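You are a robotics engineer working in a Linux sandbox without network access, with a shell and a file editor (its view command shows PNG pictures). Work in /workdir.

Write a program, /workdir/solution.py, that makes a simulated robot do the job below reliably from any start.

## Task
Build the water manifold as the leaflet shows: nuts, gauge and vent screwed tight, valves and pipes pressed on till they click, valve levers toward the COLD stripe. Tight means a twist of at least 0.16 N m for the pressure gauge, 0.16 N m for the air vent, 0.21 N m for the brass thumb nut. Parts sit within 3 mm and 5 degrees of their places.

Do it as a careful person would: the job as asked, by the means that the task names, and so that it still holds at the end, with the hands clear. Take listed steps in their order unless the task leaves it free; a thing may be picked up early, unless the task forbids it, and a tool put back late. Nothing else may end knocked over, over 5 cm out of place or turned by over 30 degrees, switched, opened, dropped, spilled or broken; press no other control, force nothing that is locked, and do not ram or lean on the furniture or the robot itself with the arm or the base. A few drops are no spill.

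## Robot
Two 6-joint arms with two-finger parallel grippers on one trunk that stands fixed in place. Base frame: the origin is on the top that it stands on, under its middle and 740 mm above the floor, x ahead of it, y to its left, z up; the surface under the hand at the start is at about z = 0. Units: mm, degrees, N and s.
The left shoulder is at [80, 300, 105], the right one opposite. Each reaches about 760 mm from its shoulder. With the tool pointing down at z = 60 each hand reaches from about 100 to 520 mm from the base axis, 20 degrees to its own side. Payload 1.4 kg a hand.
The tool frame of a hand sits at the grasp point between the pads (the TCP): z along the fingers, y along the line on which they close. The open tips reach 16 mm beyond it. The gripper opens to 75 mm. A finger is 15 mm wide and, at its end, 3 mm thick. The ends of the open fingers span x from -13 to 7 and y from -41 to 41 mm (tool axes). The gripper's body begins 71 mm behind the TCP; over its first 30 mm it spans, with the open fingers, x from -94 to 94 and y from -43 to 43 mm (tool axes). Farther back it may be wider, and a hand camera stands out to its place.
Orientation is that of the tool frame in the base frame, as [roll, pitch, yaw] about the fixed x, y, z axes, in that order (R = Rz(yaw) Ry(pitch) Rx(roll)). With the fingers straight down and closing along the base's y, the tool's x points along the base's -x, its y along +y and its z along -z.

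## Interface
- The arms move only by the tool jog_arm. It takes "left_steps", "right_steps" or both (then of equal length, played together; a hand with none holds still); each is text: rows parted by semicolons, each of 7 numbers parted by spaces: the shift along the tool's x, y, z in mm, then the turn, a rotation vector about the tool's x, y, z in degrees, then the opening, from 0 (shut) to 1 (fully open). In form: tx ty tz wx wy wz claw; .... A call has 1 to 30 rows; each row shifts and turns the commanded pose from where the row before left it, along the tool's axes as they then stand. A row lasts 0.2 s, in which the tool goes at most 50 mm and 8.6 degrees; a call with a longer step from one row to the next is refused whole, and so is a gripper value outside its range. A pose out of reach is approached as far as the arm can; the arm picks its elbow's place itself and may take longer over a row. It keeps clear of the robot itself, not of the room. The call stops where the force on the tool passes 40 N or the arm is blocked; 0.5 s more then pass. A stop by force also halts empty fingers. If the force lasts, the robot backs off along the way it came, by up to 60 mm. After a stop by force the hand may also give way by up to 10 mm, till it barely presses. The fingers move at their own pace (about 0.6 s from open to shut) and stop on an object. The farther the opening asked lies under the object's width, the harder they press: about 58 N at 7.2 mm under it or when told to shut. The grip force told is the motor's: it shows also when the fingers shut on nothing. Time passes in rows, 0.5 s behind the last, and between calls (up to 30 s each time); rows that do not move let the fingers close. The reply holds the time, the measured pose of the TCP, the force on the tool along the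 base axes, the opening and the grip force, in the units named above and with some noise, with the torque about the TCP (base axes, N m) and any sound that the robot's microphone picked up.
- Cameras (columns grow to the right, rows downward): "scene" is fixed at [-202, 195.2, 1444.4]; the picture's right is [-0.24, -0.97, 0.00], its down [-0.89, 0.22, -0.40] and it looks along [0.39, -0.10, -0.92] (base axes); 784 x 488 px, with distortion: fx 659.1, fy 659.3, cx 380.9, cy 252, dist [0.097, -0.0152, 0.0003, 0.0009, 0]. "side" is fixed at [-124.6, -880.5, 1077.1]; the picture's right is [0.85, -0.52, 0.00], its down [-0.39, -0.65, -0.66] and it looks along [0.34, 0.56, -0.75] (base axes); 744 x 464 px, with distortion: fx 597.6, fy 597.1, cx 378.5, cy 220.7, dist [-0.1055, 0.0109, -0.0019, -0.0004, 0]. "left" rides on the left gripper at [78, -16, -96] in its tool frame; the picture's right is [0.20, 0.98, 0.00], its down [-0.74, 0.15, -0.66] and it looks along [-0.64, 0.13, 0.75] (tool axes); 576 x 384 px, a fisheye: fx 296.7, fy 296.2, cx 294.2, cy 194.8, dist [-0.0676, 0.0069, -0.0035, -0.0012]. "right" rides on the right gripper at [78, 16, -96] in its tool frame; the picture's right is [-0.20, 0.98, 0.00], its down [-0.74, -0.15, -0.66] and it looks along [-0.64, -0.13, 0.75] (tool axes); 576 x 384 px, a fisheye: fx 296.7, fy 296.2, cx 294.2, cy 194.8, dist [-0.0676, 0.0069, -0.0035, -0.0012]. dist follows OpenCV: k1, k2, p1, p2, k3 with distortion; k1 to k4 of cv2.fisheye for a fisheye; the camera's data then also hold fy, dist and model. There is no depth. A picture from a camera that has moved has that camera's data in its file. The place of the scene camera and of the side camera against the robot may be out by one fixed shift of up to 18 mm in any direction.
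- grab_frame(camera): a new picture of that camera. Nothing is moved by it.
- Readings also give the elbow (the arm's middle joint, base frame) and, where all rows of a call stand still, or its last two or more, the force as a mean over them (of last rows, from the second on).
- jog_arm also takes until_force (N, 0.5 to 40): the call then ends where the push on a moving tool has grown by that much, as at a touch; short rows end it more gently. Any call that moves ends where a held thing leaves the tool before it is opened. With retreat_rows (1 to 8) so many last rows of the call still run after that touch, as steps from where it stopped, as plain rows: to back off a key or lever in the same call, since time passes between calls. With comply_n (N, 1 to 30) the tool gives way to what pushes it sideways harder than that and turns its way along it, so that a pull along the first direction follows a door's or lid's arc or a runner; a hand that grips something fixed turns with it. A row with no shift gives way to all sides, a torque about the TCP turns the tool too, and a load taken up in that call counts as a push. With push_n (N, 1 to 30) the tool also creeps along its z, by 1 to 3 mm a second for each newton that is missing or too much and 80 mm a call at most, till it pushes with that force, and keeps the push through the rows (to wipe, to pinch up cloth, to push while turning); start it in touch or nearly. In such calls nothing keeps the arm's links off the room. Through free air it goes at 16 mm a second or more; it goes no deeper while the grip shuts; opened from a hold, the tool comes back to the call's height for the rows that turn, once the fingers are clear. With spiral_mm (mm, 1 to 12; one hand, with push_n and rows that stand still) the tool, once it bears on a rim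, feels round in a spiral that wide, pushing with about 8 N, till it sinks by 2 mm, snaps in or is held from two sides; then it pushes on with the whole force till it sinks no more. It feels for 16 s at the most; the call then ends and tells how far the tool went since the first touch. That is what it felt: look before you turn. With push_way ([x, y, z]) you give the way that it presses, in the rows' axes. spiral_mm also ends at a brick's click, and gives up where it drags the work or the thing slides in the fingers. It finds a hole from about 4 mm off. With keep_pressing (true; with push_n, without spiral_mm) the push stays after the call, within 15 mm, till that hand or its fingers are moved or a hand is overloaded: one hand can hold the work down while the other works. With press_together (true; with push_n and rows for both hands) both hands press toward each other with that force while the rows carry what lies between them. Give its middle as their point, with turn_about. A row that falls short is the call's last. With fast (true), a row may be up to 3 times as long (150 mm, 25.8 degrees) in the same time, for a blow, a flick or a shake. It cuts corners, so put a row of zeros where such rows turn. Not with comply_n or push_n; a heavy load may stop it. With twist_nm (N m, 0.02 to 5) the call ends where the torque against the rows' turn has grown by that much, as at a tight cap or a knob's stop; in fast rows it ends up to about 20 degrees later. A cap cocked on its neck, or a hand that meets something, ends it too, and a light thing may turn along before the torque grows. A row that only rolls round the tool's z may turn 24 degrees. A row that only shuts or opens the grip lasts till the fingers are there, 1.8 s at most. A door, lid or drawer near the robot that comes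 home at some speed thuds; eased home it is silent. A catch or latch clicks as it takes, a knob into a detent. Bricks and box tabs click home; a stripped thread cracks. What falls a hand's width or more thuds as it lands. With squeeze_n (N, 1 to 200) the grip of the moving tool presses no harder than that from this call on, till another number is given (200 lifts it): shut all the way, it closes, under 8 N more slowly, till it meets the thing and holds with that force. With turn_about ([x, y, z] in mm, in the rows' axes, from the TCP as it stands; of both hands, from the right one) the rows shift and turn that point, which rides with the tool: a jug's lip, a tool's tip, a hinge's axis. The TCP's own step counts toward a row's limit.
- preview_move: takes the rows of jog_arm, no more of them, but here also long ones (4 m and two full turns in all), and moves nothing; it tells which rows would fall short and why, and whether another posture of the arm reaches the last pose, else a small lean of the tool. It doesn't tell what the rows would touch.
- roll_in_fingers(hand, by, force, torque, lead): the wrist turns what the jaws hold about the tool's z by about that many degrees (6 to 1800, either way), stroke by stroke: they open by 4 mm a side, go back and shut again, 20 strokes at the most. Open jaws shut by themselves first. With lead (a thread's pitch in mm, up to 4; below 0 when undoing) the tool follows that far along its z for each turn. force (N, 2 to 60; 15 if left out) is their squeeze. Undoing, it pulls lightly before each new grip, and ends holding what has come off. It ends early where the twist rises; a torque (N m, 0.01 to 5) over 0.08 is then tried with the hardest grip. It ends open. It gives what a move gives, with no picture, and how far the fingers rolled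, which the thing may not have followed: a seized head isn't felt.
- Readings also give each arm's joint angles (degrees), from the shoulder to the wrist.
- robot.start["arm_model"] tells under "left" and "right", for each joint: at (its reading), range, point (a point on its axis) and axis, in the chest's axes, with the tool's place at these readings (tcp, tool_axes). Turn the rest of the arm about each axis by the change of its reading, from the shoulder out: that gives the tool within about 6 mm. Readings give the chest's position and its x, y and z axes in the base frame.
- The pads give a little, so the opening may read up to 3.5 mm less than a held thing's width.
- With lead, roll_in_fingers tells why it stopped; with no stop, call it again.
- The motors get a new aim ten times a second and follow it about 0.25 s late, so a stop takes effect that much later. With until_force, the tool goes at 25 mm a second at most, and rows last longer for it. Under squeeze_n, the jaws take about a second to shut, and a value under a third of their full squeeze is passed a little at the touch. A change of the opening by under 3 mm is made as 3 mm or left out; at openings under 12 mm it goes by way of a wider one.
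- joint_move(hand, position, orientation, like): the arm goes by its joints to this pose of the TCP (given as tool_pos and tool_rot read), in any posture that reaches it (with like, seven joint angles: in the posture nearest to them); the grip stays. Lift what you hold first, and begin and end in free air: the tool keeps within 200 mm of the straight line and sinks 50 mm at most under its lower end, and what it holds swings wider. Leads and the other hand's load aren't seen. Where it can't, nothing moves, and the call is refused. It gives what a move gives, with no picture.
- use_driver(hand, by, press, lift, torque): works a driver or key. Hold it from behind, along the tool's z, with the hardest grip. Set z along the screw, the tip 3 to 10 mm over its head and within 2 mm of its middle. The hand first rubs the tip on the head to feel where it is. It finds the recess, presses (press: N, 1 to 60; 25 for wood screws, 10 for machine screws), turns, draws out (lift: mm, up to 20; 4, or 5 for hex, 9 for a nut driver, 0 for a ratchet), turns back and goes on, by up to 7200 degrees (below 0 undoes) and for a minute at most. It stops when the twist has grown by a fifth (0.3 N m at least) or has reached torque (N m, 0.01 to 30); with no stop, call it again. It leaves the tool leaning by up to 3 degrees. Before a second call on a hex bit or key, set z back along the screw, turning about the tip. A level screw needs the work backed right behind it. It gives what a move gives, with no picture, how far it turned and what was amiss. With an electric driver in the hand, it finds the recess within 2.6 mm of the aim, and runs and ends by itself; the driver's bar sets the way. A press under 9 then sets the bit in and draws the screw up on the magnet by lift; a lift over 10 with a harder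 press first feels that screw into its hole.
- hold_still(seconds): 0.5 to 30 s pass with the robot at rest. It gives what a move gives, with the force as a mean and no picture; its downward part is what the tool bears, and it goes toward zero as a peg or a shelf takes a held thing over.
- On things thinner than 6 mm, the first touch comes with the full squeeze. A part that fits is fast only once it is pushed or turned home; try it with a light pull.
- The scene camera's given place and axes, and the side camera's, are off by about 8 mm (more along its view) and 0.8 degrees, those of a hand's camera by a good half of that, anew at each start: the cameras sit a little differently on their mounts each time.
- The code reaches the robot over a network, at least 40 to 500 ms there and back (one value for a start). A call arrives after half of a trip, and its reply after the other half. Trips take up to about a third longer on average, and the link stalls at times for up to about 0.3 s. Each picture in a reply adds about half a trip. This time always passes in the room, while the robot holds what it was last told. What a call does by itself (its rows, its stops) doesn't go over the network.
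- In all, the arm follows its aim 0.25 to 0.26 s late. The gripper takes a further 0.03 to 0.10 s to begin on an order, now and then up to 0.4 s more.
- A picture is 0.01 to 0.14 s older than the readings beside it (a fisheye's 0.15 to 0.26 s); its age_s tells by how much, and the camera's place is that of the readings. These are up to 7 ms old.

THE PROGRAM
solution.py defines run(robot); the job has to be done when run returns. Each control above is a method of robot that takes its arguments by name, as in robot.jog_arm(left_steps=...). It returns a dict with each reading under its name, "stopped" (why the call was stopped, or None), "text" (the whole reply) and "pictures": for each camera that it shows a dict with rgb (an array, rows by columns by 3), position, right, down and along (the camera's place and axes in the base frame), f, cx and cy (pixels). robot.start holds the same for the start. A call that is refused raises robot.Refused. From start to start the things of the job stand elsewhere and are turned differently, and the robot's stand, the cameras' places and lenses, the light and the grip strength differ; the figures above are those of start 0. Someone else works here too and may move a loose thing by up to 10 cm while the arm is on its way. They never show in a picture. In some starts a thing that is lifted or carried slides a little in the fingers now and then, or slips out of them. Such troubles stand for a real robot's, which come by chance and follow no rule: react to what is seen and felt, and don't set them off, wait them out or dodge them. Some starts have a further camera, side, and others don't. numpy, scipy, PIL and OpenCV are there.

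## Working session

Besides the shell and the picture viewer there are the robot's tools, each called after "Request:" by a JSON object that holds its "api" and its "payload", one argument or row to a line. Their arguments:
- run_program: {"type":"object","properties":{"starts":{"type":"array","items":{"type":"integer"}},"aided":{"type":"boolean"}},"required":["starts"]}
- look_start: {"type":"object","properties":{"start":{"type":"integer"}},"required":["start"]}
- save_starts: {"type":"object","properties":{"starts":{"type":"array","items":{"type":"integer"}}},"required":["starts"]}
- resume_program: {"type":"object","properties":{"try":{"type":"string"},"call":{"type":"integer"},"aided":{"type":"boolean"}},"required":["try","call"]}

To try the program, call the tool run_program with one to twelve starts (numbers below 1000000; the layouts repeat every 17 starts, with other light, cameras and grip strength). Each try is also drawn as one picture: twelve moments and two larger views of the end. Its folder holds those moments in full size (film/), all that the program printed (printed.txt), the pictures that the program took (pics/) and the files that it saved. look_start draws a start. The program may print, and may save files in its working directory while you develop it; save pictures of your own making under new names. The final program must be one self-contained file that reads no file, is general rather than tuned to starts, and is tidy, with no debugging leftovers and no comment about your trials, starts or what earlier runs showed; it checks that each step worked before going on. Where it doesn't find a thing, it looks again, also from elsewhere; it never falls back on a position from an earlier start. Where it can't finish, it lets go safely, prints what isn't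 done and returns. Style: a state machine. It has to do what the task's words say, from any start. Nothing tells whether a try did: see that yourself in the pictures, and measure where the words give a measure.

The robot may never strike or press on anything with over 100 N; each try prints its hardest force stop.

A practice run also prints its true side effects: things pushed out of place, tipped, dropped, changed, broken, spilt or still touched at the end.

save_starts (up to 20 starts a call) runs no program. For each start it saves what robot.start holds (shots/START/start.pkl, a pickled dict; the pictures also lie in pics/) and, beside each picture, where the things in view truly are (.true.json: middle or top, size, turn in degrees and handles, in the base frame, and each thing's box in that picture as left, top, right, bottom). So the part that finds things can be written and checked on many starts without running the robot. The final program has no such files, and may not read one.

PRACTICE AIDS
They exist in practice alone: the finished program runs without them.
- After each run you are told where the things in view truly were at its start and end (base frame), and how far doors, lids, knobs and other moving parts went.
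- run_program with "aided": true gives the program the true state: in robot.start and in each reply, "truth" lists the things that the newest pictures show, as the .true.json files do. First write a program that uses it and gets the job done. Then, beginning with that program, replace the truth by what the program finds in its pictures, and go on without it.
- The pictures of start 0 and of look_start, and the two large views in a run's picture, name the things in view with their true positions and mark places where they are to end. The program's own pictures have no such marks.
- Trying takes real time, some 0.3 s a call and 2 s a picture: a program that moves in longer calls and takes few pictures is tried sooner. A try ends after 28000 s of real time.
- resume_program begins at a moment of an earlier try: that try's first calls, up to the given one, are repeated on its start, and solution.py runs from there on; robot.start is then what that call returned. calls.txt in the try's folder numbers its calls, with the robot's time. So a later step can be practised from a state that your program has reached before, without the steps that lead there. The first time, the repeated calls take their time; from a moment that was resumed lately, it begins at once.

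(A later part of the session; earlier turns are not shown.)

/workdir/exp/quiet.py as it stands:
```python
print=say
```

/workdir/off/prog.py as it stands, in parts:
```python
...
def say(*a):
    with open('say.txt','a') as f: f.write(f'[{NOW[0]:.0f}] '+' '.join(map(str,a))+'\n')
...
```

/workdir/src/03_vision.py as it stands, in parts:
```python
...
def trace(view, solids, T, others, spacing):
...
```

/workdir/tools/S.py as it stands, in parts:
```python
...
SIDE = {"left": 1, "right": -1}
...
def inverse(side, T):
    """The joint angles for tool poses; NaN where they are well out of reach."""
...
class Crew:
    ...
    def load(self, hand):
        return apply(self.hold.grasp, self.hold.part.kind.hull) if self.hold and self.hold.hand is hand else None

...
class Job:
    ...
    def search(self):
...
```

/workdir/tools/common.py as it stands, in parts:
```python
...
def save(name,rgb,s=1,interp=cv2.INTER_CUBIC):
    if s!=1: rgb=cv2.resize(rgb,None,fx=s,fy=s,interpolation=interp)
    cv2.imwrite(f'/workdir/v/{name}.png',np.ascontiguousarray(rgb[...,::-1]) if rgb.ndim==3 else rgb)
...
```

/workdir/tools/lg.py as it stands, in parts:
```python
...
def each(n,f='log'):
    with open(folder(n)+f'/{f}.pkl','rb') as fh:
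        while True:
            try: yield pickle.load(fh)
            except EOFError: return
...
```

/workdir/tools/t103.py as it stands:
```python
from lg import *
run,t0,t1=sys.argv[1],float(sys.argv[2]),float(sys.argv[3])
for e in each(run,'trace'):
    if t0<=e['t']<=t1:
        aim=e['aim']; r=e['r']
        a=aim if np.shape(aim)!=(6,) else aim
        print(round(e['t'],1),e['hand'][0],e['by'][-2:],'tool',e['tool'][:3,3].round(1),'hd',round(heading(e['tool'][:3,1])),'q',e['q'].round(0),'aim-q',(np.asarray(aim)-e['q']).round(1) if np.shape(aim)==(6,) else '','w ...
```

```bash
cd /workdir; cat exp/lab.py; cat exp/quiet.py
```

```text
import pickle, os, re, traceback, resource
np.set_printoptions(precision=1,suppress=True,linewidth=200)
NOW=[0.0]; TRUTH=[None]; PICS=[0]; JOB=[None]
def say(*a):
    with open('say.txt','a') as f: f.write(f'[{NOW[0]:.0f}] '+' '.join(map(str,a))+'\n')
def put(name,e):
    with open(name+'.pkl','ab') as f: pickle.dump(e,f)
def remark(r): return [l for l in (r.get('text') or '').split('\n') if l and not l.startswith(('left_','right_','chest','time_s')) and 'joints allow' not in l]
def startno():
    m=re.search(r'start(\d+)',os.getcwd()); return int(m.group(1)) if m else int(os.environ.get('START',0))
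def after(cls,name):
    def deco(f):
        old=getattr(cls,name)
        def new(s,*a,**k):
            r=old(s,*a,**k); f(s,r,*a,**k); return r
        setattr(cls,name,new)
    return deco
def r1(x): return np.round(np.asarray(x,float),1).tolist()
def caller():
    return [f.name for f in traceback.extract_stack()[:-2] if f.name not in ('new','run','<module>','play','steer','wrapped','logged')][-5:]
@after(Hand,'note')
def _(s,_r,reply):
    NOW[0]=reply['time_s']; rm=remark(reply)
    put('trace',dict(hand=s.name,aim=s.aim,q=s.q,tool=s.tool,opening=s.opening,r={k[len(s.name)+1:]:v for k,v in reply.items() if k.startswith(s.name)},t=NOW[0],text=rm,stopped=reply['stopped'],by=caller()))
    if reply['stopped'] or any('heard' in l for l in rm): say('   !',caller()[-3:],' | '.join(rm)[:160])
LAST=[None]
def flush():
    if LAST[0] is not None: put('log',LAST[0]); LAST[0]=None
def picture(s):
    if not s.rested: s.play([s.aim])
    g=s.robot.grab_frame(camera=s.name); p=g['pictures'][s.name]; TRUTH[0]=g.get('truth') or TRUTH[0]; flush(); PICS[0]+=1; B=JOB[0].bench; h=JOB[0].crew.hold
    LAST[0]=dict(n=PICS[0],tag=' '.join(caller()[-3:]),hand=s.name,pic=p,q=s.q,slack=s.slack,width=s.width,truth=TRUTH[0],tool=s.tool,mount=s.mount,tone=s.tone,t=NOW[0],bodies=[],
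        chart=np.array([B.chart.seen,B.chart.wood,B.chart.ridges,B.chart.stood_on],np.float16),errors=JOB[0].calibration and JOB[0].calibration.state,plate=B.plate,rack=B.rack,loose=[(x.kind.name,x.pose,x.quality,x.hole) for x in B.loose],steps=[(x.placed,x.fast,x.turned) for x in B.steps],hold=h and (h.part.kind.name,h.grasp,h.score),step=JOB[0].step and B.steps.index(JOB[0].step))
    return p
Hand.picture=picture
KINDS=[PLATE,CLAMP,NUT,GAUGE,VENT,*BARS.values(),*VALVES.values(),*PIPES.values()]
_fit=fit; FITS=[]
def fit(view,solids,T,*a,**k):
    f=_fit(view,solids,T,*a,**k); name=next((k.name for k in KINDS if k.solids is solids),'assembly'); FITS.append((name,round(f.score,2),f.count)); del FITS[:-4]
    if LAST[0] and view.rgb is LAST[0]['pic']['rgb']: LAST[0]['bodies'].append((name,f.pose,f.score,f.count))
    return f
def logged(name):
    old=getattr(Job,name)
    def wrapped(s):
        c=time.process_time(); JOB[0]=s
        if name not in ('choose','search'): say(name.upper(),(f'{s.bench.steps.index(s.step)}:{s.step.kind.name}' if s.step else ''),(r1(s.part.centre),round(float(s.part.quality),2)) if s.part and name in ('pick','inspect') else '')
        try: return old(s)
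        except Exception as e:
            say('  ##',type(e).__name__,e,'' if isinstance(e,Setback) else traceback.format_exc()); raise
        finally:
            if time.process_time()-c>8 and not os.environ.get('START'): say('   cpu',round(time.process_time()-c))
    setattr(Job,name,wrapped)
for _s in State:
    if _s is not State.END: logged(_s.name.lower())
@after(Calibration,'update')
def _(s,r,hand,q,slack,view,found):
    if not r or found.score<.75: say('   calib',hand.name,r,round(found.score,2))
@after(Job,'chart_anew')
def _(s,r): say('   plate',r1(s.calibration.state[24:]),'errors',r1(s.calibration.state[:24])); stock(s.bench)
def stock(B): say('   stock',', '.join(f'{p.kind.name} {p.centre.round().astype(int).tolist()} {p.quality:.2f}' for p in B.loose if not p.hole),'| rack',B.rack is not None)
@after(Job,'search')
def _(s,r):
    say('SEARCH',s.crew.busy.name,'lacking',[k.name for k in KINDS[1:] if s.bench.lacking(k,SURE)>0],'->',r.name)
    if r is not State.CHOOSE or not any(s.bench.lacking(k,SURE)>0 for k in KINDS[1:]): stock(s.bench)
@after(Route,'pick')
def _(s,r,busy):
    if r: t=s.part.askew(r.skew)@r.symmetry@r.hold; g=int(np.abs(s.kind.grips-r.hold).sum((1,2)).argmin()); say('   route',r.hand.name,'grip',g,'skew'*int(r.skew.any()) and r1(r.skew),'tilt',round(tilt_of(t)),'finish',round(min(s.finish[r.hand][g],999)),'onward',round(min(s.onward[r.hand][g],999)))
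@after(Route,'pinch')
def _(s,r):
    say('   pinch',r and (r.hand.name,'w',float(r.width),'tilt',round(tilt_of(s.part.pose@r.hold)),'at',r1((s.part.pose@r.hold)[:3,3]),'leeway',s.bench.leeway))
@after(Route,'put')
def _(s,r,*a,**k):
    if r[0] is not None: say('   stop at',r1(r[0][0][:3,3]))
_feel=Crew.feel
def feel(s,view):
    g=s.hold.grasp; _feel(s,view); m=s.hold.part.kind.middle; say(f'   #{PICS[0]} feel {s.hold.score:.2f}',r1(apply(s.hold.grasp,m)-apply(g,m)),r1(untwist(s.hold.grasp@inv(g))[3:]))
Crew.feel=feel
@after(Crew,'take')
def _(s,r,part,plan,*a): hand=plan.hand; say(f'   #{PICS[0]} took q{part.quality:.2f}',r1(part.centre),'width',hand.width,'F',r1(hand.reading('wrist_force')))
@after(Fitter,'sight_seat')
def _(s,r,view,step): say(f'   #{PICS[0]} seat',FITS[-2 if step.carrier else -1:],r1(untwist(inv(s.bench.plate@step.seat)@r)))
@after(Fitter,'see_placed')
def _(s,r,step):
    say(f'   placed? fit {r[0].fit.score:.2f} n{r[0].fit.count} share {r[0].share:.2f} vis {r[0].visible:.2f}',r1(r[1]),'turned',round(step.turned),'fast',step.fast)
    if TRUTH[0]:
        P=[t for t in TRUTH[0] if 'backplate' in t['name']]; ts=[t for t in TRUTH[0] if step.kind.name.split()[-1] in t['name']]
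        if P and ts:
            c=apply(s.bench.plate@step.seat,step.kind.middle); t=min(ts,key=lambda t:norm(c-t['centre'])); T=shift(*P[0]['centre'][:2])@turn('z',P[0]['yaw'])
            say('   truth',t['name'],r1(apply(inv(T),t['centre'])),round(wrap(t['yaw']-P[0]['yaw'])),t['tilt'],t['foot_top_z'],'plate',P[0]['centre'][:2],P[0]['yaw'])
@after(Groping,'missed')
def _(s,r,offset):
    c=JOB[0].crew; say('   peck',r1(FOOT[0]),'tilt',round(tilt_of(c.hold.hand.tool)),'F',r1(c.hold.hand.reading('wrist_force')))
FOOT=[None]
@after(Fitter,'foot')
def _(s,r,seat): FOOT[0]=r
@after(Fitter,'lay')
def _(s,r,step,seat): say('   laid',r,r1(FOOT[0]))
@after(Hand,'exert')
def _(s,r,forces,point,**k): say('   exert',round(-forces[-1][2]),'tool',r1(s.tool[:3,3]),'F',r1(s.reading('wrist_force')))
@after(Fitter,'press')
def _(s,r,step,seat): say('   pressed',step.fast,r1(s.foot(seat)))
@after(Fitter,'thumb')
def _(s,r,step): say('   thumbed',step.fast)
@after(Fitter,'screw_on')
def _(s,r,step,seat): say('   screwed on',s.hold.span,r1(s.foot(seat)))
@after(Fitter,'best_strokes')
def _(s,r,step): say('   strokes',r[0].name,'tilt',round(tilt_of(r[1])),'span',r[3])
@after(Hand,'sweep')
def _(s,r,tools,push=0,**k):
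    if push: say('   stroke lag',round(wrap(heading(s.tool[:3,1])-heading(tools[-1][:3,1])),1),'off',r1((s.tool-tools[-1])[:3,3]),'w',s.width,'turned',round(JOB[0].step.turned),'M',s.reading('moment')[2],k,(r or '')[:60])
@after(Hand,'anchor')
def _(s,r): say('   anchor',s.adrift)
@after(Job,'finish')
def _(s,r): flush(); say('END cpu',round(time.process_time()),'MB',resource.getrusage(0).ru_maxrss//1024,'pics',PICS[0])
@after(Crew,'drag')
def _(s,r,hand,part,tools): say('   dragged',len(tools),r1(part.centre))
print=say
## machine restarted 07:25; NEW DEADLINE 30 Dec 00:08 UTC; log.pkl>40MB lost
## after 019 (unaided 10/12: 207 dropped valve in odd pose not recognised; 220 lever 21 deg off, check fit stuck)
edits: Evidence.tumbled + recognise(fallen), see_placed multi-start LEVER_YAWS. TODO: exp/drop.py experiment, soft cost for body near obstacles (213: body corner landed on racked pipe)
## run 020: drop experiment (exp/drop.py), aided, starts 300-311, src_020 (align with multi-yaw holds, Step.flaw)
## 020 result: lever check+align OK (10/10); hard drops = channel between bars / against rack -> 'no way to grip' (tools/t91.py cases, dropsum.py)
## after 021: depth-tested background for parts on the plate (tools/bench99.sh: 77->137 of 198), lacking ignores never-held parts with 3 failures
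```

```bash
cd /workdir; grep -n -E "strokes|stroke lag|##|FASTEN|RELOC|CHECK" runs/022_start345/say.txt | awk -F'[][]' '$2>=440 && $2<=760' | cut -c1-190 | head -n 90
```

```text
114:[448]    stroke lag 0.4 off [18.6, -7.3, 0.1] w 0.0 turned 395 M 0.06 {'twist_nm': 0.3} 
115:[452]   ## Setback the nut is not between the fingers 
116:[452] Setback in state FASTEN: the nut is not between the fingers
118:[452] FASTEN 5:nut 
119:[452]    strokes left tilt 10 span 150.0
121:[468]   ## Setback the left arm does not reach 
122:[468] Setback in state FASTEN: the left arm does not reach
124:[468] FASTEN 5:nut 
125:[468]    strokes left tilt 20 span 160.0
127:[483]    stroke lag 2.4 off [-1.3, 0.9, 2.0] w 26.5 turned 395 M -0.18 {'twist_nm': 0.3} 
128:[492]    stroke lag 1.4 off [-0.4, -0.8, 3.9] w 25.0 turned 553 M -0.11 {'twist_nm': 0.3} 
129:[502]    stroke lag 0.9 off [-1.4, -2.0, 3.6] w 26.9 turned 711 M -0.01 {'twist_nm': 0.3} 
130:[512]    stroke lag 0.4 off [-0.9, -1.1, 4.4] w 25.0 turned 870 M 0.12 {'twist_nm': 0.3} 
131:[522]    stroke lag 1.0 off [-0.5, -0.1, 3.9] w 26.9 turned 1030 M 0.07 {'twist_nm': 0.3} 
132:[532]    stroke lag 0.9 off [0.1, 0.2, 3.7] w 25.0 turned 1189 M 0.08 {'twist_nm': 0.3} 
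133:[541]    stroke lag 1.0 off [-0.2, 0.5, 3.6] w 26.9 turned 1348 M 0.06 {'twist_nm': 0.3} 
134:[551]    stroke lag 0.7 off [-0.1, -0.5, 3.7] w 25.0 turned 1507 M 0.02 {'twist_nm': 0.3} 
135:[561]    stroke lag 0.5 off [-0.5, -0.4, 3.3] w 26.9 turned 1666 M 0.04 {'twist_nm': 0.3} 
136:[571]    stroke lag 0.6 off [-0.6, -0.8, 2.6] w 25.0 turned 1826 M 0.02 {'twist_nm': 0.3} 
137:[581]    stroke lag 0.8 off [1.0, -1.7, 2.8] w 0.0 turned 1985 M 0.03 {'twist_nm': 0.3} 
138:[586]   ## Setback the nut is not between the fingers 
139:[586] Setback in state FASTEN: the nut is not between the fingers
141:[586] FASTEN 5:nut 
149:[611]   ## Astray the plate is not where it was 
151:[611] RELOCATE 4:nut 
153:[614]   ## Astray the plate is not made out 
154:[614] Setback in state RELOCATE: the plate is not made out
155:[614] RELOCATE 4:nut 
165:[645]    stroke lag 1.0 off [1.6, 0.6, -0.6] w 24.8 turned 0 M 0.1 {} 
167:[650] CHECK 4:nut 
170:[650] FASTEN 4:nut 
171:[650]    strokes right tilt 0 span 205.0
174:[673]    stroke lag 0.7 off [0.2, -0.8, -1.0] w 26.2 turned 70 M 0.05 {'twist_nm': 0.3} 
175:[685]    stroke lag 1.2 off [-0.1, -0.2, -0.2] w 26.5 turned 274 M 0.08 {'twist_nm': 0.3} 
176:[697]    stroke lag 1.6 off [-0.1, -0.1, -0.4] w 25.3 turned 478 M 0.1 {'twist_nm': 0.3} 
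177:[709]    stroke lag 1.0 off [0.1, -0.1, -0.2] w 26.9 turned 681 M 0.09 {'twist_nm': 0.3} 
178:[721]    stroke lag 1.4 off [-0.3, -0.2, -0.1] w 25.2 turned 885 M 0.04 {'twist_nm': 0.3} 
179:[733]    stroke lag 1.4 off [0.5, -0.1, -0.4] w 26.9 turned 1089 M 0.03 {'twist_nm': 0.3} 
180:[745]    stroke lag 1.6 off [-0.4, -0.2, 0.1] w 25.2 turned 1293 M 0.07 {'twist_nm': 0.3} 
181:[757]    stroke lag 1.4 off [0.0, -0.1, -0.2] w 26.9 turned 1496 M 0.08 {'twist_nm': 0.3} 
```

```bash
cd /workdir; awk -F'[][]' '$2>=395 && $2<=470' runs/022_start345/say.txt | cut -c1-200; cd tools; python t103.py 022_start345 405 452 | cut -c1-230 | head -n 50
```

```text
[398]    #52 feel 0.86 [0.1, 0.2, -0.2] [-0.3, -0.3, 0.1]
[398]    #52 seat [('assembly', 0.67, 973)] [1.6, 0.3, 0.8, -0.0, 0.1, 0.1]
[405]    peck [0.4, 1.4, 7.2] tilt 10 F [7.8, -6.0, 3.7]
[410]    stroke lag 0.6 off [0.8, 0.3, -0.6] w 26.9 turned 0 M 0.12 {} 
[410]    screwed on 110.0 [0.9, 0.5, 6.8]
[414] CHECK 5:nut 
[414]    #53 seat [('assembly', 0.59, 584)] [0.2, 0.8, 1.7, 0.0, -0.1, 0.1]
[414]    placed? fit 0.63 n62 share 0.79 vis 1.00 [-0.2, 0.3, -0.6, -0.1, -0.0, -0.5] turned 110 fast False
[414] FASTEN 5:nut 
[414]    strokes left tilt 10 span 145.0
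[420]    #54 seat [('assembly', 0.67, 1207)] [0.3, 0.5, 1.2, 0.1, 0.0, 0.1]
[430]    stroke lag 3.0 off [-1.3, -5.6, 0.1] w 25.2 turned 110 M -0.01 {'twist_nm': 0.3} 
[439]    stroke lag 2.1 off [2.5, -1.1, -3.4] w 26.7 turned 252 M 0.09 {'twist_nm': 0.3} 
[448]    stroke lag 0.4 off [18.6, -7.3, 0.1] w 0.0 turned 395 M 0.06 {'twist_nm': 0.3} 
[452]   ## Setback the nut is not between the fingers 
[452] Setback in state FASTEN: the nut is not between the fingers
[452] RECOVER 5:nut 
[452] FASTEN 5:nut 
[452]    strokes left tilt 10 span 150.0
[458]    #55 seat [('assembly', 0.66, 1241)] [4.0, 2.0, 1.1, -0.0, -0.0, 0.5]
[468]   ## Setback the left arm does not reach 
[468] Setback in state FASTEN: the left arm does not reach
[468] RECOVER 5:nut 
[468] FASTEN 5:nut 
[468]    strokes left tilt 20 span 160.0
[470]    #56 seat [('assembly', 0.63, 1178)] [2.6, 0.8, 1.5, 0.0, -0.1, 0.2]
405.4 l ['peck', 'glide'] tool [433.   -2.6  81.6] hd 110 q [39. 48. 44. 77. 97. 57.] aim-q  w 26.9 F [7.8, -6.0, 3.7]  []
409.6 l ['screw_on', 'sweep'] tool [436.4   2.   81.2] hd 0 q [ 41.  51.  40.  79.  81. -49.] aim-q  w 26.9 F [2.6, -3.6, 1.9]  []
410.9 l ['withdraw', 'relax'] tool [436.2   2.   80.9] hd 1 q [ 41.  52.  38.  81.  82. -49.] aim-q  w 26.9 F [-11.2, 8.7, -5.3]  []
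412.1 l ['withdraw', 'set_opening'] tool [437.6   0.3  81.3] hd 1 q [ 41.  52.  38.  80.  82. -49.] aim-q  w 46.9 F [2.6, -2.1, 1.8]  []
413.7 l ['withdraw', 'glide'] tool [437.1   0.9  94. ] hd 0 q [ 41.  48.  42.  78.  82. -49.] aim-q  w 46.9 F [5.6, -4.6, 2.0]  []
419.8 l ['go', 'follow'] tool [433.7   0.3 131.2] hd 123 q [37. 43. 43. 81. 96. 70.] aim-q  w 75.0 F [2.5, -2.1, 1.1]  []
422.7 l ['screw_down', 'settle'] tool [435.1  -3.3 100.7] hd 125 q [39. 45. 45. 79. 98. 72.] aim-q  w 47.9 F [-4.8, 5.0, -1.4]  []
424.1 l ['screw_down', 'glide'] tool [440.4  -6.7  85.9] hd 125 q [39. 50. 39. 81. 98. 73.] aim-q  w 47.9 F [-7.1, 5.7, -2.6]  []
429.5 l ['stroke', 'sweep'] tool [435.6  -4.1  83.4] hd -17 q [ 42.  51.  39.  81.  78. -66.] aim-q  w 25.2 F [-15.1, 10.0, -3.3]  []
433.4 l ['screw_down', 'sweep'] tool [437.   -9.   82.4] hd 124 q [39. 51. 39. 82. 98. 72.] aim-q  w 48.3 F [7.9, -7.2, 2.5]  []
438.9 l ['stroke', 'sweep'] tool [439.5   0.4  79.4] hd -18 q [ 41.  51.  40.  81.  79. -67.] aim-q  w 26.7 F [4.6, -6.2, 2.6]  []
442.7 l ['screw_down', 'sweep'] tool [442.  -11.3  84.1] hd 124 q [39. 51. 38. 81. 98. 72.] aim-q  w 47.8 F [-1.6, 0.7, -0.7]  []
448.3 l ['stroke', 'sweep'] tool [456.5  -6.1  83.3] hd -20 q [ 41.  52.  37.  79.  80. -70.] aim-q  w 0.0 F [2.9, -1.0, -1.3]  []
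449.5 l ['withdraw', 'relax'] tool [465.3 -12.8  88.1] hd -20 q [ 41.  53.  33.  79.  80. -70.] aim-q  w 0.0 F [-6.3, 5.9, -3.7]  []
450.7 l ['withdraw', 'set_opening'] tool [476.2 -20.   92. ] hd -20 q [ 41.  54.  32.  78.  81. -70.] aim-q  w 47.4 F [-0.8, 2.0, -2.1]  []
```

```bash
cd /workdir/tools; python t103.py 022_start345 470 590 | cut -c1-230 | head -n 60; grep -n "errors" ../runs/022_start345/say.txt | cut -c1-300
```

```text
472.4 l ['screw_down', 'settle'] tool [439.3 -11.5 101.2] hd 131 q [ 43.  46.  44.  79. 109.  82.] aim-q  w 47.8 F [-5.0, 5.9, -2.4]  []
475.0 l ['screw_down', 'settle'] tool [437.5  -9.8 100.1] hd 130 q [ 43.  45.  46.  78. 109.  82.] aim-q  w 47.8 F [-5.4, 6.0, -3.2]  []
476.4 l ['screw_down', 'glide'] tool [437.9 -12.4  86. ] hd 130 q [ 43.  50.  40.  82. 108.  82.] aim-q  w 47.8 F [-4.3, 4.0, -1.3]  []
482.7 l ['stroke', 'sweep'] tool [442.   -1.3  84.9] hd -27 q [ 38.  49.  42.  81.  69. -80.] aim-q  w 26.5 F [-21.4, 16.3, -6.7]  []
486.7 l ['screw_down', 'sweep'] tool [438.4  -9.4  85. ] hd 130 q [ 42.  49.  42.  81. 109.  81.] aim-q  w 47.6 F [-4.3, 4.0, -1.8]  []
492.4 l ['stroke', 'sweep'] tool [442.5  -2.6  84.4] hd -28 q [ 38.  49.  42.  81.  69. -81.] aim-q  w 25.0 F [-8.4, 6.4, 0.8]  []
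496.4 l ['screw_down', 'sweep'] tool [438.6  -9.7  83.2] hd 130 q [ 42.  49.  43.  80. 109.  81.] aim-q  w 47.9 F [-5.6, 5.3, -1.8]  []
502.1 l ['stroke', 'sweep'] tool [441.3  -4.1  82.4] hd -29 q [ 38.  49.  43.  80.  69. -81.] aim-q  w 26.9 F [-8.5, 5.3, 0.8]  []
506.1 l ['screw_down', 'sweep'] tool [438.5 -10.6  82.8] hd 130 q [ 43.  50.  41.  81. 109.  81.] aim-q  w 47.9 F [-7.4, 7.3, -3.2]  []
511.7 l ['stroke', 'sweep'] tool [441.4  -3.9  82.6] hd -29 q [ 38.  49.  42.  81.  69. -81.] aim-q  w 25.0 F [-4.5, 2.2, 0.4]  []
515.7 l ['screw_down', 'sweep'] tool [438.  -10.5  81.3] hd 130 q [ 43.  49.  42.  80. 109.  81.] aim-q  w 47.9 F [-3.8, 5.1, -2.0]  []
521.5 l ['stroke', 'sweep'] tool [441.5  -3.3  81.6] hd -29 q [ 38.  48.  44.  80.  69. -81.] aim-q  w 26.9 F [-6.5, 5.6, 0.4]  []
525.7 l ['screw_down', 'sweep'] tool [437.6 -10.9  80.8] hd 130 q [ 43.  49.  43.  80. 109.  82.] aim-q  w 47.9 F [-6.3, 8.1, -2.4]  []
531.5 l ['stroke', 'sweep'] tool [442.   -3.   80.9] hd -29 q [ 38.  48.  44.  79.  69. -81.] aim-q  w 25.0 F [-1.4, 0.8, 0.3]  []
535.6 l ['screw_down', 'sweep'] tool [437.8 -11.1  80.7] hd 130 q [ 43.  49.  43.  80. 109.  81.] aim-q  w 47.9 F [-3.4, 4.3, -2.8]  []
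541.2 l ['stroke', 'sweep'] tool [441.8  -2.6  80.2] hd -29 q [ 38.  48.  45.  79.  69. -81.] aim-q  w 26.9 F [-7.6, 4.3, -0.1]  []
545.2 l ['screw_down', 'sweep'] tool [437.5 -10.7  79.6] hd 130 q [ 43.  49.  44.  80. 109.  81.] aim-q  w 47.9 F [-5.0, 5.6, -2.8]  []
550.9 l ['stroke', 'sweep'] tool [441.9  -3.4  79.7] hd -29 q [ 38.  49.  44.  79.  69. -81.] aim-q  w 25.0 F [0.7, -0.4, 0.8]  []
554.9 l ['screw_down', 'sweep'] tool [437.8 -11.4  79. ] hd 130 q [ 43.  49.  43.  80. 109.  82.] aim-q  w 47.9 F [-4.4, 4.5, -2.2]  []
561.2 l ['stroke', 'sweep'] tool [441.5  -3.5  78.8] hd -29 q [ 38.  48.  45.  79.  69. -81.] aim-q  w 26.9 F [2.3, -0.7, 4.2]  []
565.2 l ['screw_down', 'sweep'] tool [437.9 -11.7  77.9] hd 130 q [ 43.  49.  44.  79. 109.  82.] aim-q  w 47.9 F [-3.9, 4.5, -1.0]  []
571.4 l ['stroke', 'sweep'] tool [441.3  -4.   77.6] hd -29 q [ 38.  48.  45.  79.  69. -81.] aim-q  w 25.0 F [-3.3, 2.4, 0.3]  []
575.4 l ['screw_down', 'sweep'] tool [436.7 -13.4  78.6] hd 130 q [ 43.  49.  43.  80. 109.  81.] aim-q  w 48.5 F [2.3, -2.4, 1.4]  []
581.2 l ['stroke', 'sweep'] tool [442.7  -5.1  77.3] hd -29 q [ 38.  48.  45.  78.  69. -81.] aim-q  w 0.0 F [-3.1, 1.7, -0.7]  []
582.4 l ['withdraw', 'relax'] tool [445.4  -7.2  81.3] hd -29 q [ 38.  49.  44.  78.  69. -81.] aim-q  w 0.0 F [-4.7, 2.4, -2.3]  []
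583.8 l ['withdraw', 'set_opening'] tool [445.9  -7.3  80.4] hd -29 q [ 38.  49.  43.  78.  69. -81.] aim-q  w 47.8 F [2.0, -1.1, 1.5]  []
585.5 l ['withdraw', 'glide'] tool [445.   -6.5  90.8] hd -29 q [ 38.  45.  48.  75.  69. -81.] aim-q  w 47.8 F [4.5, -3.7, 2.8]  []
6:[64]    plate [381.4, 116.9, -65.5] errors [-0.2, 0.5, -0.2, 4.1, 0.6, 0.7, 0.1, 1.2, 2.7, 0.1, -1.1, -1.3, -0.1, 0.2, -0.1, 2.9, 0.2, -1.6, -0.1, 1.2, 2.1, -0.0, -0.8, -1.5]
```

```bash
cd /workdir/tools; cat > t110.py <<'EOF'
from lg import *
import re
rows=[]
for d in sorted(glob.glob('/workdir/runs/0[12][0-9]_start*')):
    name=os.path.basename(d)
    if int(name[:3])<16 or not os.path.exists(d+'/trace.pkl') or not os.path.exists(d+'/say.txt'): continue
    m=re.search(r'errors (\[.*\])',open(d+'/say.txt').read())
    if not m: continue
    err=np.array(eval(m.group(1)))
    try:
        for e in each(name,'trace'):
            if e['t']<70 or e['stopped']: continue
            side=SIDE[e['hand']]; off=err[12*(side<0):][:12]
            qa=inverse(side,e['aim']); q=e['q']
            rows.append([int(name[:3]),int(name.split('start')[1]),side,e['t'],off[3],*q,*(qa-q),*e['r']['wrist_force'], 'screw_down' in e['by'] or 'stroke' in e['by'], e['by'][-1]=='sweep'])
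    except Exception as x: print(name,x)
R=np.array(rows,float); np.save('/tmp/j4.npy',R); print(R.shape)
EOF
python t110.py
```

```text
(42088, 22)
```

```bash
cd /workdir/tools; cat > t111.py <<'EOF'
import numpy as np
np.set_printoptions(precision=1,suppress=True,linewidth=220)
R=np.load('/tmp/j4.npy'); off=R[:,4]; q=R[:,5:11]; d=R[:,11:17]; F=R[:,17:20]
room=92.5-off-0.1*q[:,1]-q[:,3]
S=R[:,21]>0
print('sweeps',S.sum())
for a in np.arange(0,12,1.):
    k=S&(room>=a)&(room<a+1)
    if k.sum(): print(a,k.sum(),'starts',len(set(map(tuple,R[k,:2]))),'d4 mean',d[k,3].mean().round(2),'p90',np.percentile(d[k,3],90).round(2),'max',d[k,3].max().round(2),'|d3|p90',np.percentile(np.abs(d[k,2]),90).round(2),'|F| p50/p90',np.percentile(np.hypot(F[k,0],F[k,1]),[50,90]))
print('big d4')
k=(d[:,3]>2.0)&(q[:,3]>74)&(np.abs(d).max(1)<20)
for r,ro in list(zip(R[k],room[k]))[:70]: print(r[:4].astype(int),'off',r[4],'q',r[5:11].round(0),'d',r[11:17],'room',round(ro,1),'F',r[17:20],r[20:].astype(int))
print(k.sum())
EOF
python t111.py
```

```text
sweeps 3892
1.0 2 starts 1 d4 mean -0.28 p90 0.05 max 0.13 |d3|p90 3.39 |F| p50/p90 [6.2 9.8]
2.0 43 starts 5 d4 mean -0.65 p90 -0.17 max 0.46 |d3|p90 2.39 |F| p50/p90 [ 5.6 10.3]
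3.0 49 starts 5 d4 mean -0.22 p90 0.86 max 1.26 |d3|p90 2.49 |F| p50/p90 [5.6 9.4]
4.0 43 starts 5 d4 mean -0.11 p90 0.42 max 1.27 |d3|p90 1.83 |F| p50/p90 [3.7 7.5]
5.0 28 starts 10 d4 mean 0.03 p90 0.41 max 0.62 |d3|p90 0.77 |F| p50/p90 [5.7 9.3]
6.0 23 starts 13 d4 mean 0.23 p90 0.62 max 0.99 |d3|p90 0.93 |F| p50/p90 [3.3 7.1]
7.0 30 starts 10 d4 mean -0.1 p90 0.34 max 0.96 |d3|p90 0.67 |F| p50/p90 [3.2 6.3]
8.0 72 starts 13 d4 mean 0.01 p90 0.25 max 1.49 |d3|p90 0.48 |F| p50/p90 [2.4 5.3]
9.0 55 starts 9 d4 mean 0.12 p90 0.53 max 1.08 |d3|p90 0.93 |F| p50/p90 [3.1 5.9]
10.0 48 starts 10 d4 mean 0.1 p90 0.68 max 1.65 |d3|p90 1.06 |F| p50/p90 [3.6 8.5]
11.0 29 starts 6 d4 mean 0.22 p90 1.03 max 1.27 |d3|p90 1.33 |F| p50/p90 [2.8 8.1]
big d4
[ 16  85   1 189] off -2.5 q [-6. 44. 58. 80. 91. -9.] d [ 0.1 -1.7 -2.   2.   0.2  0.4] room 10.1 F [-0.6  0.6 -6.6] [0 0]
[  16   86   -1 1664] off 1.0 q [33. 60. 22. 79. 93. 26.] d [ 0.3  3.2 -5.5  2.8  0.6  0.4] room 6.1 F [-5.2 -4.  -2.2] [0 0]
[  16   86    1 1906] off -0.5 q [ 32. -12. 103.  75.  91.   2.] d [0.2 3.7 4.9 2.8 0.5 0.1] room 19.3 F [ 0.  -1.1 25.3] [0 0]
[  16   86    1 1907] off -0.5 q [ 32. -12. 103.  74.  92.   2.] d [ 0.2  4.7  6.1  2.8  0.4 -0.1] room 20.0 F [ 0.4 -0.8 32.9] [0 0]
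[ 16  87   1 255] off 0.2 q [-69.  28.  86.  76.  87.  23.] d [ 0.1 -1.8 -0.9  3.8 -1.   0.3] room 13.4 F [-0.9 -0.3 -6. ] [0 0]
[  16   87   -1 1192] off 0.2 q [  48.   25.   78.   75.   90. -111.] d [-0.   2.   0.2  2.  -1.7 -0. ] room 14.4 F [-4.2 -4.1  2.7] [0 0]
[  16   88   -1 1139] off 1.8 q [-41.  58.  23.  78.  84. -28.] d [ 0.2  2.3 -4.5  3.9 -0.5 -0.4] room 6.6 F [-4.3  4.6 -3. ] [0 0]
[ 16  92   1 522] off 2.6 q [ 77.  58.  25.  79. 104.  43.] d [ 0.2  2.5 -5.6  2.9  0.6  0.5] room 5.4 F [-0.1  2.5 -1.7] [0 0]
[ 16  95   1 219] off -1.7 q [-29.  40.  65.  77.  91. -28.] d [ 0.2 -2.1 -1.1  2.5  1.   0.3] room 12.8 F [ 0.3  0.3 -6.8] [0 0]
[  16   95    1 1769] off -1.7 q [15. -7. 99. 75. 92. 10.] d [0.2 3.9 5.  2.9 0.4 0.4] room 20.0 F [ 1.9 -2.  24.4] [0 0]
[  16   95   -1 1861] off 0.0 q [70. 47. 23. 75. 90.  1.] d [ 0.3  4.8 -9.1  4.9 -0.1 -0.3] room 12.6 F [-0.8 -2.7 -0.3] [0 0]
[  16   95   -1 1862] off 0.0 q [70. 47. 23. 75. 90.  1.] d [ 0.3  4.6 -8.7  4.7 -0.1 -0.3] room 12.4 F [-1.3 -2.8 -1.9] [0 0]
[  16   95    1 1948] off -1.7 q [ 36. -10. 102.  75.  89.   0.] d [-0.1  3.9  5.2  3.9  0.4  0.1] room 20.6 F [ 0.3 -0.8 26.2] [0 0]
[  18  120    1 1710] off -0.5 q [33.  8. 84. 74. 92.  4.] d [0.1 5.2 5.  2.9 0.4 0.2] room 18.1 F [-0.8 -0.5 24.2] [0 0]
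[  18  120    1 1786] off -0.5 q [ 32. -12. 103.  75.  92.   2.] d [ 0.1  3.8  5.   2.9  0.  -0. ] room 19.4 F [ 0.2 -0.8 24.1] [0 0]
[  18  120    1 1788] off -0.5 q [ 32. -12. 103.  74.  92.   2.] d [-0.1  4.7  6.2  2.9 -0.1 -0.1] room 20.0 F [ 1.   0.1 32.6] [0 0]
[ 18 156  -1 936] off 1.9 q [-41.  58.  21.  79.  80. -43.] d [-0.1 -0.2  1.3  2.7 -0.4 -0.5] room 6.2 F [-4.3  3.8 -2.2] [0 0]
[  19  205    1 1860] off -0.6 q [ 32. -12. 103.  75.  91.   3.] d [-0.   3.4  5.2  3.2  0.4 -0. ] room 19.7 F [ 0.6 -1.4 24.3] [0 0]
[  19  207   -1 1072] off 2.0 q [-41.  60.  20.  79.  83. -34.] d [-0.2  1.  -1.5  3.6 -0.5  0.4] room 5.6 F [-3.8  3.6 -1.7] [0 0]
[  19  210    1 1480] off -4.5 q [ 19.  12.  94.  75.  84. 111.] d [ 0.2 -0.3 -0.8  2.5  1.1 -0.1] room 20.8 F [-5.1  0.4 -5.9] [0 0]
[ 19 214   1 245] off -1.6 q [-29.  39.  66.  76.  91. -28.] d [-0.2 -1.5 -2.1  3.2  1.   0.1] room 13.8 F [-0.9 -1.6 -6.8] [0 0]
[  19  214    1 1868] off -1.6 q [15. -6. 99. 76. 92. 10.] d [-0.1  4.1  5.   2.6  0.2  0.2] room 19.2 F [ 1.7  1.2 26.2] [0 0]
[  19  214    1 1870] off -1.6 q [15. -7. 99. 75. 92. 10.] d [ 0.1  5.6  6.   2.5 -0.   0.2] room 19.9 F [ 0.6 -0.3 33.1] [0 0]
[  19  214    1 1916] off -1.6 q [24.  1. 92. 74. 90.  3.] d [-0.1  4.7  5.3  3.3  0.2  0.1] room 19.6 F [ 1.9  0.6 24.5] [0 0]
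[  19  214    1 2053] off -1.6 q [ 36.  -9. 101.  75.  90.   1.] d [-0.1  3.6  5.3  3.6 -0.1 -0.1] room 19.9 F [ 2.5 -1.3 26.1] [0 0]
[  19  220    1 2056] off -0.7 q [34.  9. 82. 74. 91.  3.] d [0.1 5.5 4.7 2.8 0.4 0. ] room 17.9 F [-0.9  0.1 23.1] [0 0]
[ 20 309  -1 542] off 2.0 q [-41.  56.  24.  80.  81. -45.] d [ 0.3  1.9 -3.2  2.5 -0.2 -0.4] room 5.1 F [-8.1  5.4 -2.2] [0 0]
[ 21 327  -1 507] off -1.0 q [ 57.  50.  40.  75. 101.  53.] d [-0.3  2.4 -3.9  2.3 -0.5 -0.5] room 13.2 F [-4.5 -5.8 -2.4] [0 0]
[  22  341    1 2084] off -0.6 q [ 32. -12. 103.  75.  92.   3.] d [-0.1  3.4  5.1  2.9  0.3 -0.3] room 19.5 F [ 1.1 -0.8 24. ] [0 0]
[  22  343   -1 1822] off 2.1 q [  1.  -1. 103.  75.  93.  14.] d [ 0.1 -0.3 -1.5  2.3 -0.3  0. ] room 15.3 F [-0.3 -0.1 -2. ] [0 0]
[  22  343   -1 1824] off 2.1 q [  1.  -1. 103.  75.  93.  14.] d [ 0.2 -0.2 -1.4  2.2 -0.4 -0. ] room 15.2 F [-2.4 -0.5 -0.2] [0 0]
[  22  343   -1 1824] off 2.1 q [  1.  -1. 103.  75.  93.  14.] d [ 0.2 -0.2 -1.4  2.1 -0.4 -0. ] room 15.2 F [-1.7  0.2 -1.1] [0 0]
[  22  343   -1 1827] off 2.1 q [ -0.  -4. 100.  77.  91.  12.] d [-0.2 -0.8 -2.   2.6 -1.1 -0.4] room 13.7 F [ 0.3  0.5 -1.5] [0 0]
[  22  343   -1 1839] off 2.1 q [  2.  -1. 103.  75.  93.  14.] d [-0.  -0.  -1.5  2.5 -0.3 -0. ] room 15.5 F [-1.7 -1.1 -1.7] [0 0]
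[  22  343   -1 1840] off 2.1 q [  1.  -1. 103.  75.  93.  14.] d [ 0.1  0.  -1.5  2.4 -0.4  0.1] room 15.5 F [-1.   0.3 -1.5] [0 0]
[  22  343   -1 1841] off 2.1 q [  1.  -1. 103.  75.  93.  14.] d [ 0.1  0.  -1.4  2.4 -0.4  0.1] room 15.5 F [-2.2 -0.4 -2.2] [0 0]
[  22  343   -1 1843] off 2.1 q [  0.  -4. 100.  77.  91.  12.] d [-0.4 -0.6 -1.9  2.6 -1.1 -0.4] room 13.8 F [ 1.1  1.1 -1.8] [0 0]
[  22  343   -1 1855] off 2.1 q [  1.  -1. 102.  75.  93.  14.] d [-0.4 -0.3 -1.4  2.2 -0.4 -0.1] room 15.3 F [-2.7 -1.1 -1.8] [0 0]
[  22  343   -1 1856] off 2.1 q [  1.  -1. 102.  75.  94.  14.] d [-0.3 -0.4 -1.3  2.2 -0.5 -0.2] room 15.2 F [-1.7  0.  -1.5] [0 0]
[  22  343   -1 1857] off 2.1 q [  1.  -1. 102.  75.  94.  14.] d [-0.3 -0.4 -1.3  2.1 -0.5 -0.2] room 15.2 F [-2.3  1.1 -1.6] [0 0]
[  22  355    1 1895] off -1.7 q [36. -1. 94. 74. 91.  7.] d [-0.   4.2  5.2  3.  -0.   0.2] room 20.0 F [ 0.6 -0.4 25. ] [0 0]
41
```

```bash
cd /workdir/tools; cat > t112.py <<'EOF'
import numpy as np
np.set_printoptions(precision=1,suppress=True,linewidth=220)
R=np.load('/tmp/j4.npy'); off=R[:,4]; q=R[:,5:11]; d=R[:,11:17]; F=R[:,17:20]
room=92.5-off-0.1*q[:,1]-q[:,3]
S=R[:,21]>0
for st in sorted(set(map(tuple,R[S&(room<5),:3].astype(int)))):
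    k=S&(R[:,:3]==st).all(1)&(room<6)
    print(st,k.sum(),'off',off[k][0])
    for r,ro in list(zip(R[k],room[k]))[:8]: print('   t',int(r[3]),'q',r[5:11].round(0),'d',r[11:17],'room',round(ro,1),'F',r[17:20])
EOF
python t112.py; grep -l "92.5" ../old/*/02_arm.py; grep -n "def room" -A3 ../old/src_018/02_arm.py
```

```text
(np.int64(16), np.int64(90), np.int64(1)) 43 off 3.9
   t 288 q [ 41.  50.  41.  80.  80. -59.] d [-0.  -1.   1.8 -0.6  0.2 -0.4] room 4.0 F [ 2.  -3.2  0.2]
   t 307 q [ 41.  48.  43.  81.  78. -74.] d [ 0.  -0.2  0.7 -0.3  0.7 -0.5] room 2.8 F [-6.7  4.5 -3.3]
   t 310 q [39. 49. 43. 81. 99. 72.] d [-0.1 -0.8  1.  -0.3 -0.   0.3] room 3.2 F [ 2.8 -2.4  2. ]
   t 316 q [ 41.  49.  43.  81.  79. -74.] d [ 0.  -0.6  0.5 -0.2 -0.1 -0.6] room 2.9 F [-2.2  0.3 -0.1]
   t 319 q [39. 49. 44. 80. 99. 72.] d [-0.1 -0.3  0.2  0.1  0.   0.3] room 3.7 F [ 3.4 -2.9  1. ]
   t 325 q [ 41.  49.  43.  81.  79. -74.] d [ 0.1 -0.5  0.5 -0.1 -0.2 -0.6] room 3.1 F [ 7.9 -6.7  3.8]
   t 328 q [39. 49. 43. 80. 98. 72.] d [-0.1 -0.3  0.6 -0.2  0.1  0.3] room 3.5 F [ 4.1 -4.4  2.2]
   t 333 q [ 41.  49.  43.  81.  79. -74.] d [ 0.  -0.6  0.8 -0.4  0.2 -0.5] room 2.9 F [ 1.1 -2.3  1.1]
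(np.int64(18), np.int64(99), np.int64(-1)) 21 off 0.0
   t 488 q [37. 49. 44. 85. 99. 77.] d [-0.  -0.1  0.6 -0.7  0.1  0.3] room 2.3 F [-3.9 -4.  -1.2]
   t 492 q [ 40.  48.  45.  84.  80. -79.] d [ 0.1 -0.2  0.1 -0.  -0.1 -0.2] room 4.1 F [-1.9 -1.2 -0.6]
   t 498 q [37. 48. 45. 84. 99. 77.] d [-0.  -0.2  0.2 -0.2  0.3  0.4] room 3.5 F [-1.3 -1.7  0.3]
   t 502 q [ 40.  48.  45.  84.  80. -79.] d [ 0.1  0.2  0.1 -0.1 -0.  -0.2] room 4.1 F [1.2 1.  0.9]
   t 508 q [ 37.  48.  46.  84. 100.  77.] d [ 0.   0.2 -0.1  0.1 -0.2  0.9] room 4.0 F [6.7 5.1 4.1]
   t 513 q [ 40.  48.  46.  83.  80. -79.] d [-0.  -0.   0.4 -0.2 -0.2 -0.1] room 4.5 F [6.8 3.9 3.2]
   t 519 q [ 37.  48.  47.  83. 100.  77.] d [-0.1  0.1 -0.5  0.4 -0.1  0.4] room 4.8 F [0.3 0.9 0.4]
   t 523 q [ 40.  48.  46.  83.  80. -79.] d [ 0.1  0.1 -0.2  0.1 -0.2 -0.1] room 4.8 F [3.3 2.9 1.1]
(np.int64(19), np.int64(209), np.int64(1)) 45 off 3.9
   t 332 q [ 41.  50.  42.  80.  80. -64.] d [ 0.  -0.7  0.8  0.1  0.2 -0.5] room 3.7 F [-8.3  5.4 -5.5]
   t 352 q [ 41.  49.  43.  81.  78. -73.] d [-0.2 -0.   0.3  0.2  0.9 -0.7] room 2.8 F [-4.7  2.2 -1.2]
   t 355 q [39. 49. 42. 81. 99. 73.] d [-0.3 -0.4  1.2 -0.4 -0.   0. ] room 2.9 F [ 4.6 -3.5  2.1]
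   t 361 q [ 42.  49.  43.  81.  80. -73.] d [-0.1 -0.5  0.6 -0.3 -0.6 -0.8] room 2.6 F [-7.7  5.4  0.5]
   t 364 q [39. 49. 43. 81. 99. 73.] d [-0.2 -0.6  0.7 -0.2 -0.1  0.1] room 3.1 F [ 5.6 -4.5  1.5]
   t 370 q [ 42.  49.  43.  81.  80. -73.] d [-0.2 -0.5  0.6 -0.2 -0.5 -0.7] room 2.8 F [-1.1 -0.2  1.3]
   t 374 q [39. 49. 43. 80. 99. 73.] d [-0.2 -0.7  0.8 -0.  -0.1  0.1] room 3.3 F [-0.5  0.  -0.1]
   t 379 q [ 42.  49.  43.  81.  79. -73.] d [-0.2 -0.6  0.6 -0.2 -0.3 -1.1] room 2.8 F [-0.7  0.1  0.3]
(np.int64(19), np.int64(218), np.int64(-1)) 24 off -0.0
   t 552 q [ 37.  48.  45.  85. 100.  83.] d [-0.   0.   0.2 -0.4  0.1  0.4] room 2.4 F [-1.3 -1.5 -0.8]
   t 557 q [ 40.  47.  46.  84.  80. -83.] d [ 0.   0.   0.4 -0.3 -0.  -0.2] room 3.6 F [-2.2 -1.6 -1.3]
   t 563 q [ 37.  48.  46.  85. 100.  83.] d [-0.1 -0.1  0.4 -0.5 -0.2  0.4] room 2.9 F [0.9 1.5 0.2]
   t 567 q [ 40.  48.  46.  84.  80. -84.] d [ 0.1 -0.3  0.8 -0.2 -0.1 -0. ] room 4.2 F [ 1.4  2.9 -0.2]
   t 573 q [ 37.  47.  47.  84. 100.  83.] d [ 0.  -0.2  0.4 -0.3  0.1  0.6] room 3.5 F [-0.3 -0.4  1.1]
   t 577 q [ 40.  47.  47.  83.  80. -83.] d [ 0.  -0.   0.2 -0.  -0.1 -0.2] room 4.5 F [5.5 4.8 1.8]
   t 583 q [ 37.  47.  47.  84. 100.  83.] d [ 0.1 -0.1  0.   0.   0.2  0.3] room 4.1 F [-0.5 -0.7  0.3]
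   t 587 q [ 40.  47.  48.  83.  80. -83.] d [ 0.   0.1 -0.3  0.4 -0.2 -0.1] room 5.0 F [4.5 3.7 2.8]
(np.int64(22), np.int64(345), np.int64(1)) 27 off 4.1
   t 409 q [ 41.  51.  40.  79.  81. -49.] d [-0.2 -1.3  2.6 -1.  -0.6 -0.7] room 4.1 F [ 2.6 -3.6  1.9]
   t 429 q [ 42.  51.  39.  81.  78. -66.] d [-0.2 -1.4  2.7 -0.8  1.2 -3.2] room 2.1 F [-15.1  10.   -3.3]
   t 433 q [39. 51. 39. 82. 98. 72.] d [-0.2 -1.8  3.1 -0.7 -0.   0.2] room 1.7 F [ 7.9 -7.2  2.5]
   t 438 q [ 41.  51.  40.  81.  79. -67.] d [-0.  -1.7  2.4 -0.7 -0.2 -2. ] room 2.3 F [ 4.6 -6.2  2.6]
   t 442 q [39. 51. 38. 81. 98. 72.] d [-0.  -1.8  3.4  0.1 -0.   0.1] room 2.0 F [-1.6  0.7 -0.7]
   t 448 q [ 41.  52.  37.  79.  80. -70.] d [ 0.4 -2.5  4.4  1.3 -0.8  0.1] room 3.7 F [ 2.9 -1.  -1.3]
   t 482 q [ 38.  49.  42.  81.  69. -80.] d [-0.1 -0.2  0.9 -0.2 -0.7 -2.9] room 2.8 F [-21.4  16.3  -6.7]
   t 486 q [ 42.  49.  42.  81. 109.  81.] d [ 0.  -0.7  2.2 -1.  -0.1  0. ] room 2.6 F [-4.3  4.  -1.8]
../old/src_015/02_arm.py
../old/src_016/02_arm.py
../old/src_018/02_arm.py
../old/src_019/02_arm.py
../old/src_020/02_arm.py
../old/src_021/02_arm.py
../old/src_021b/02_arm.py
../old/src_022/02_arm.py
113:    def room(self, q):
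114-        """How far the joints are from their nearest limit, or the wrist from meeting the forearm."""
115-        return np.fmin(margin(q), 92.5 - self.offsets[3] - 0.1 * q[..., 1] - q[..., 3])
116-
```

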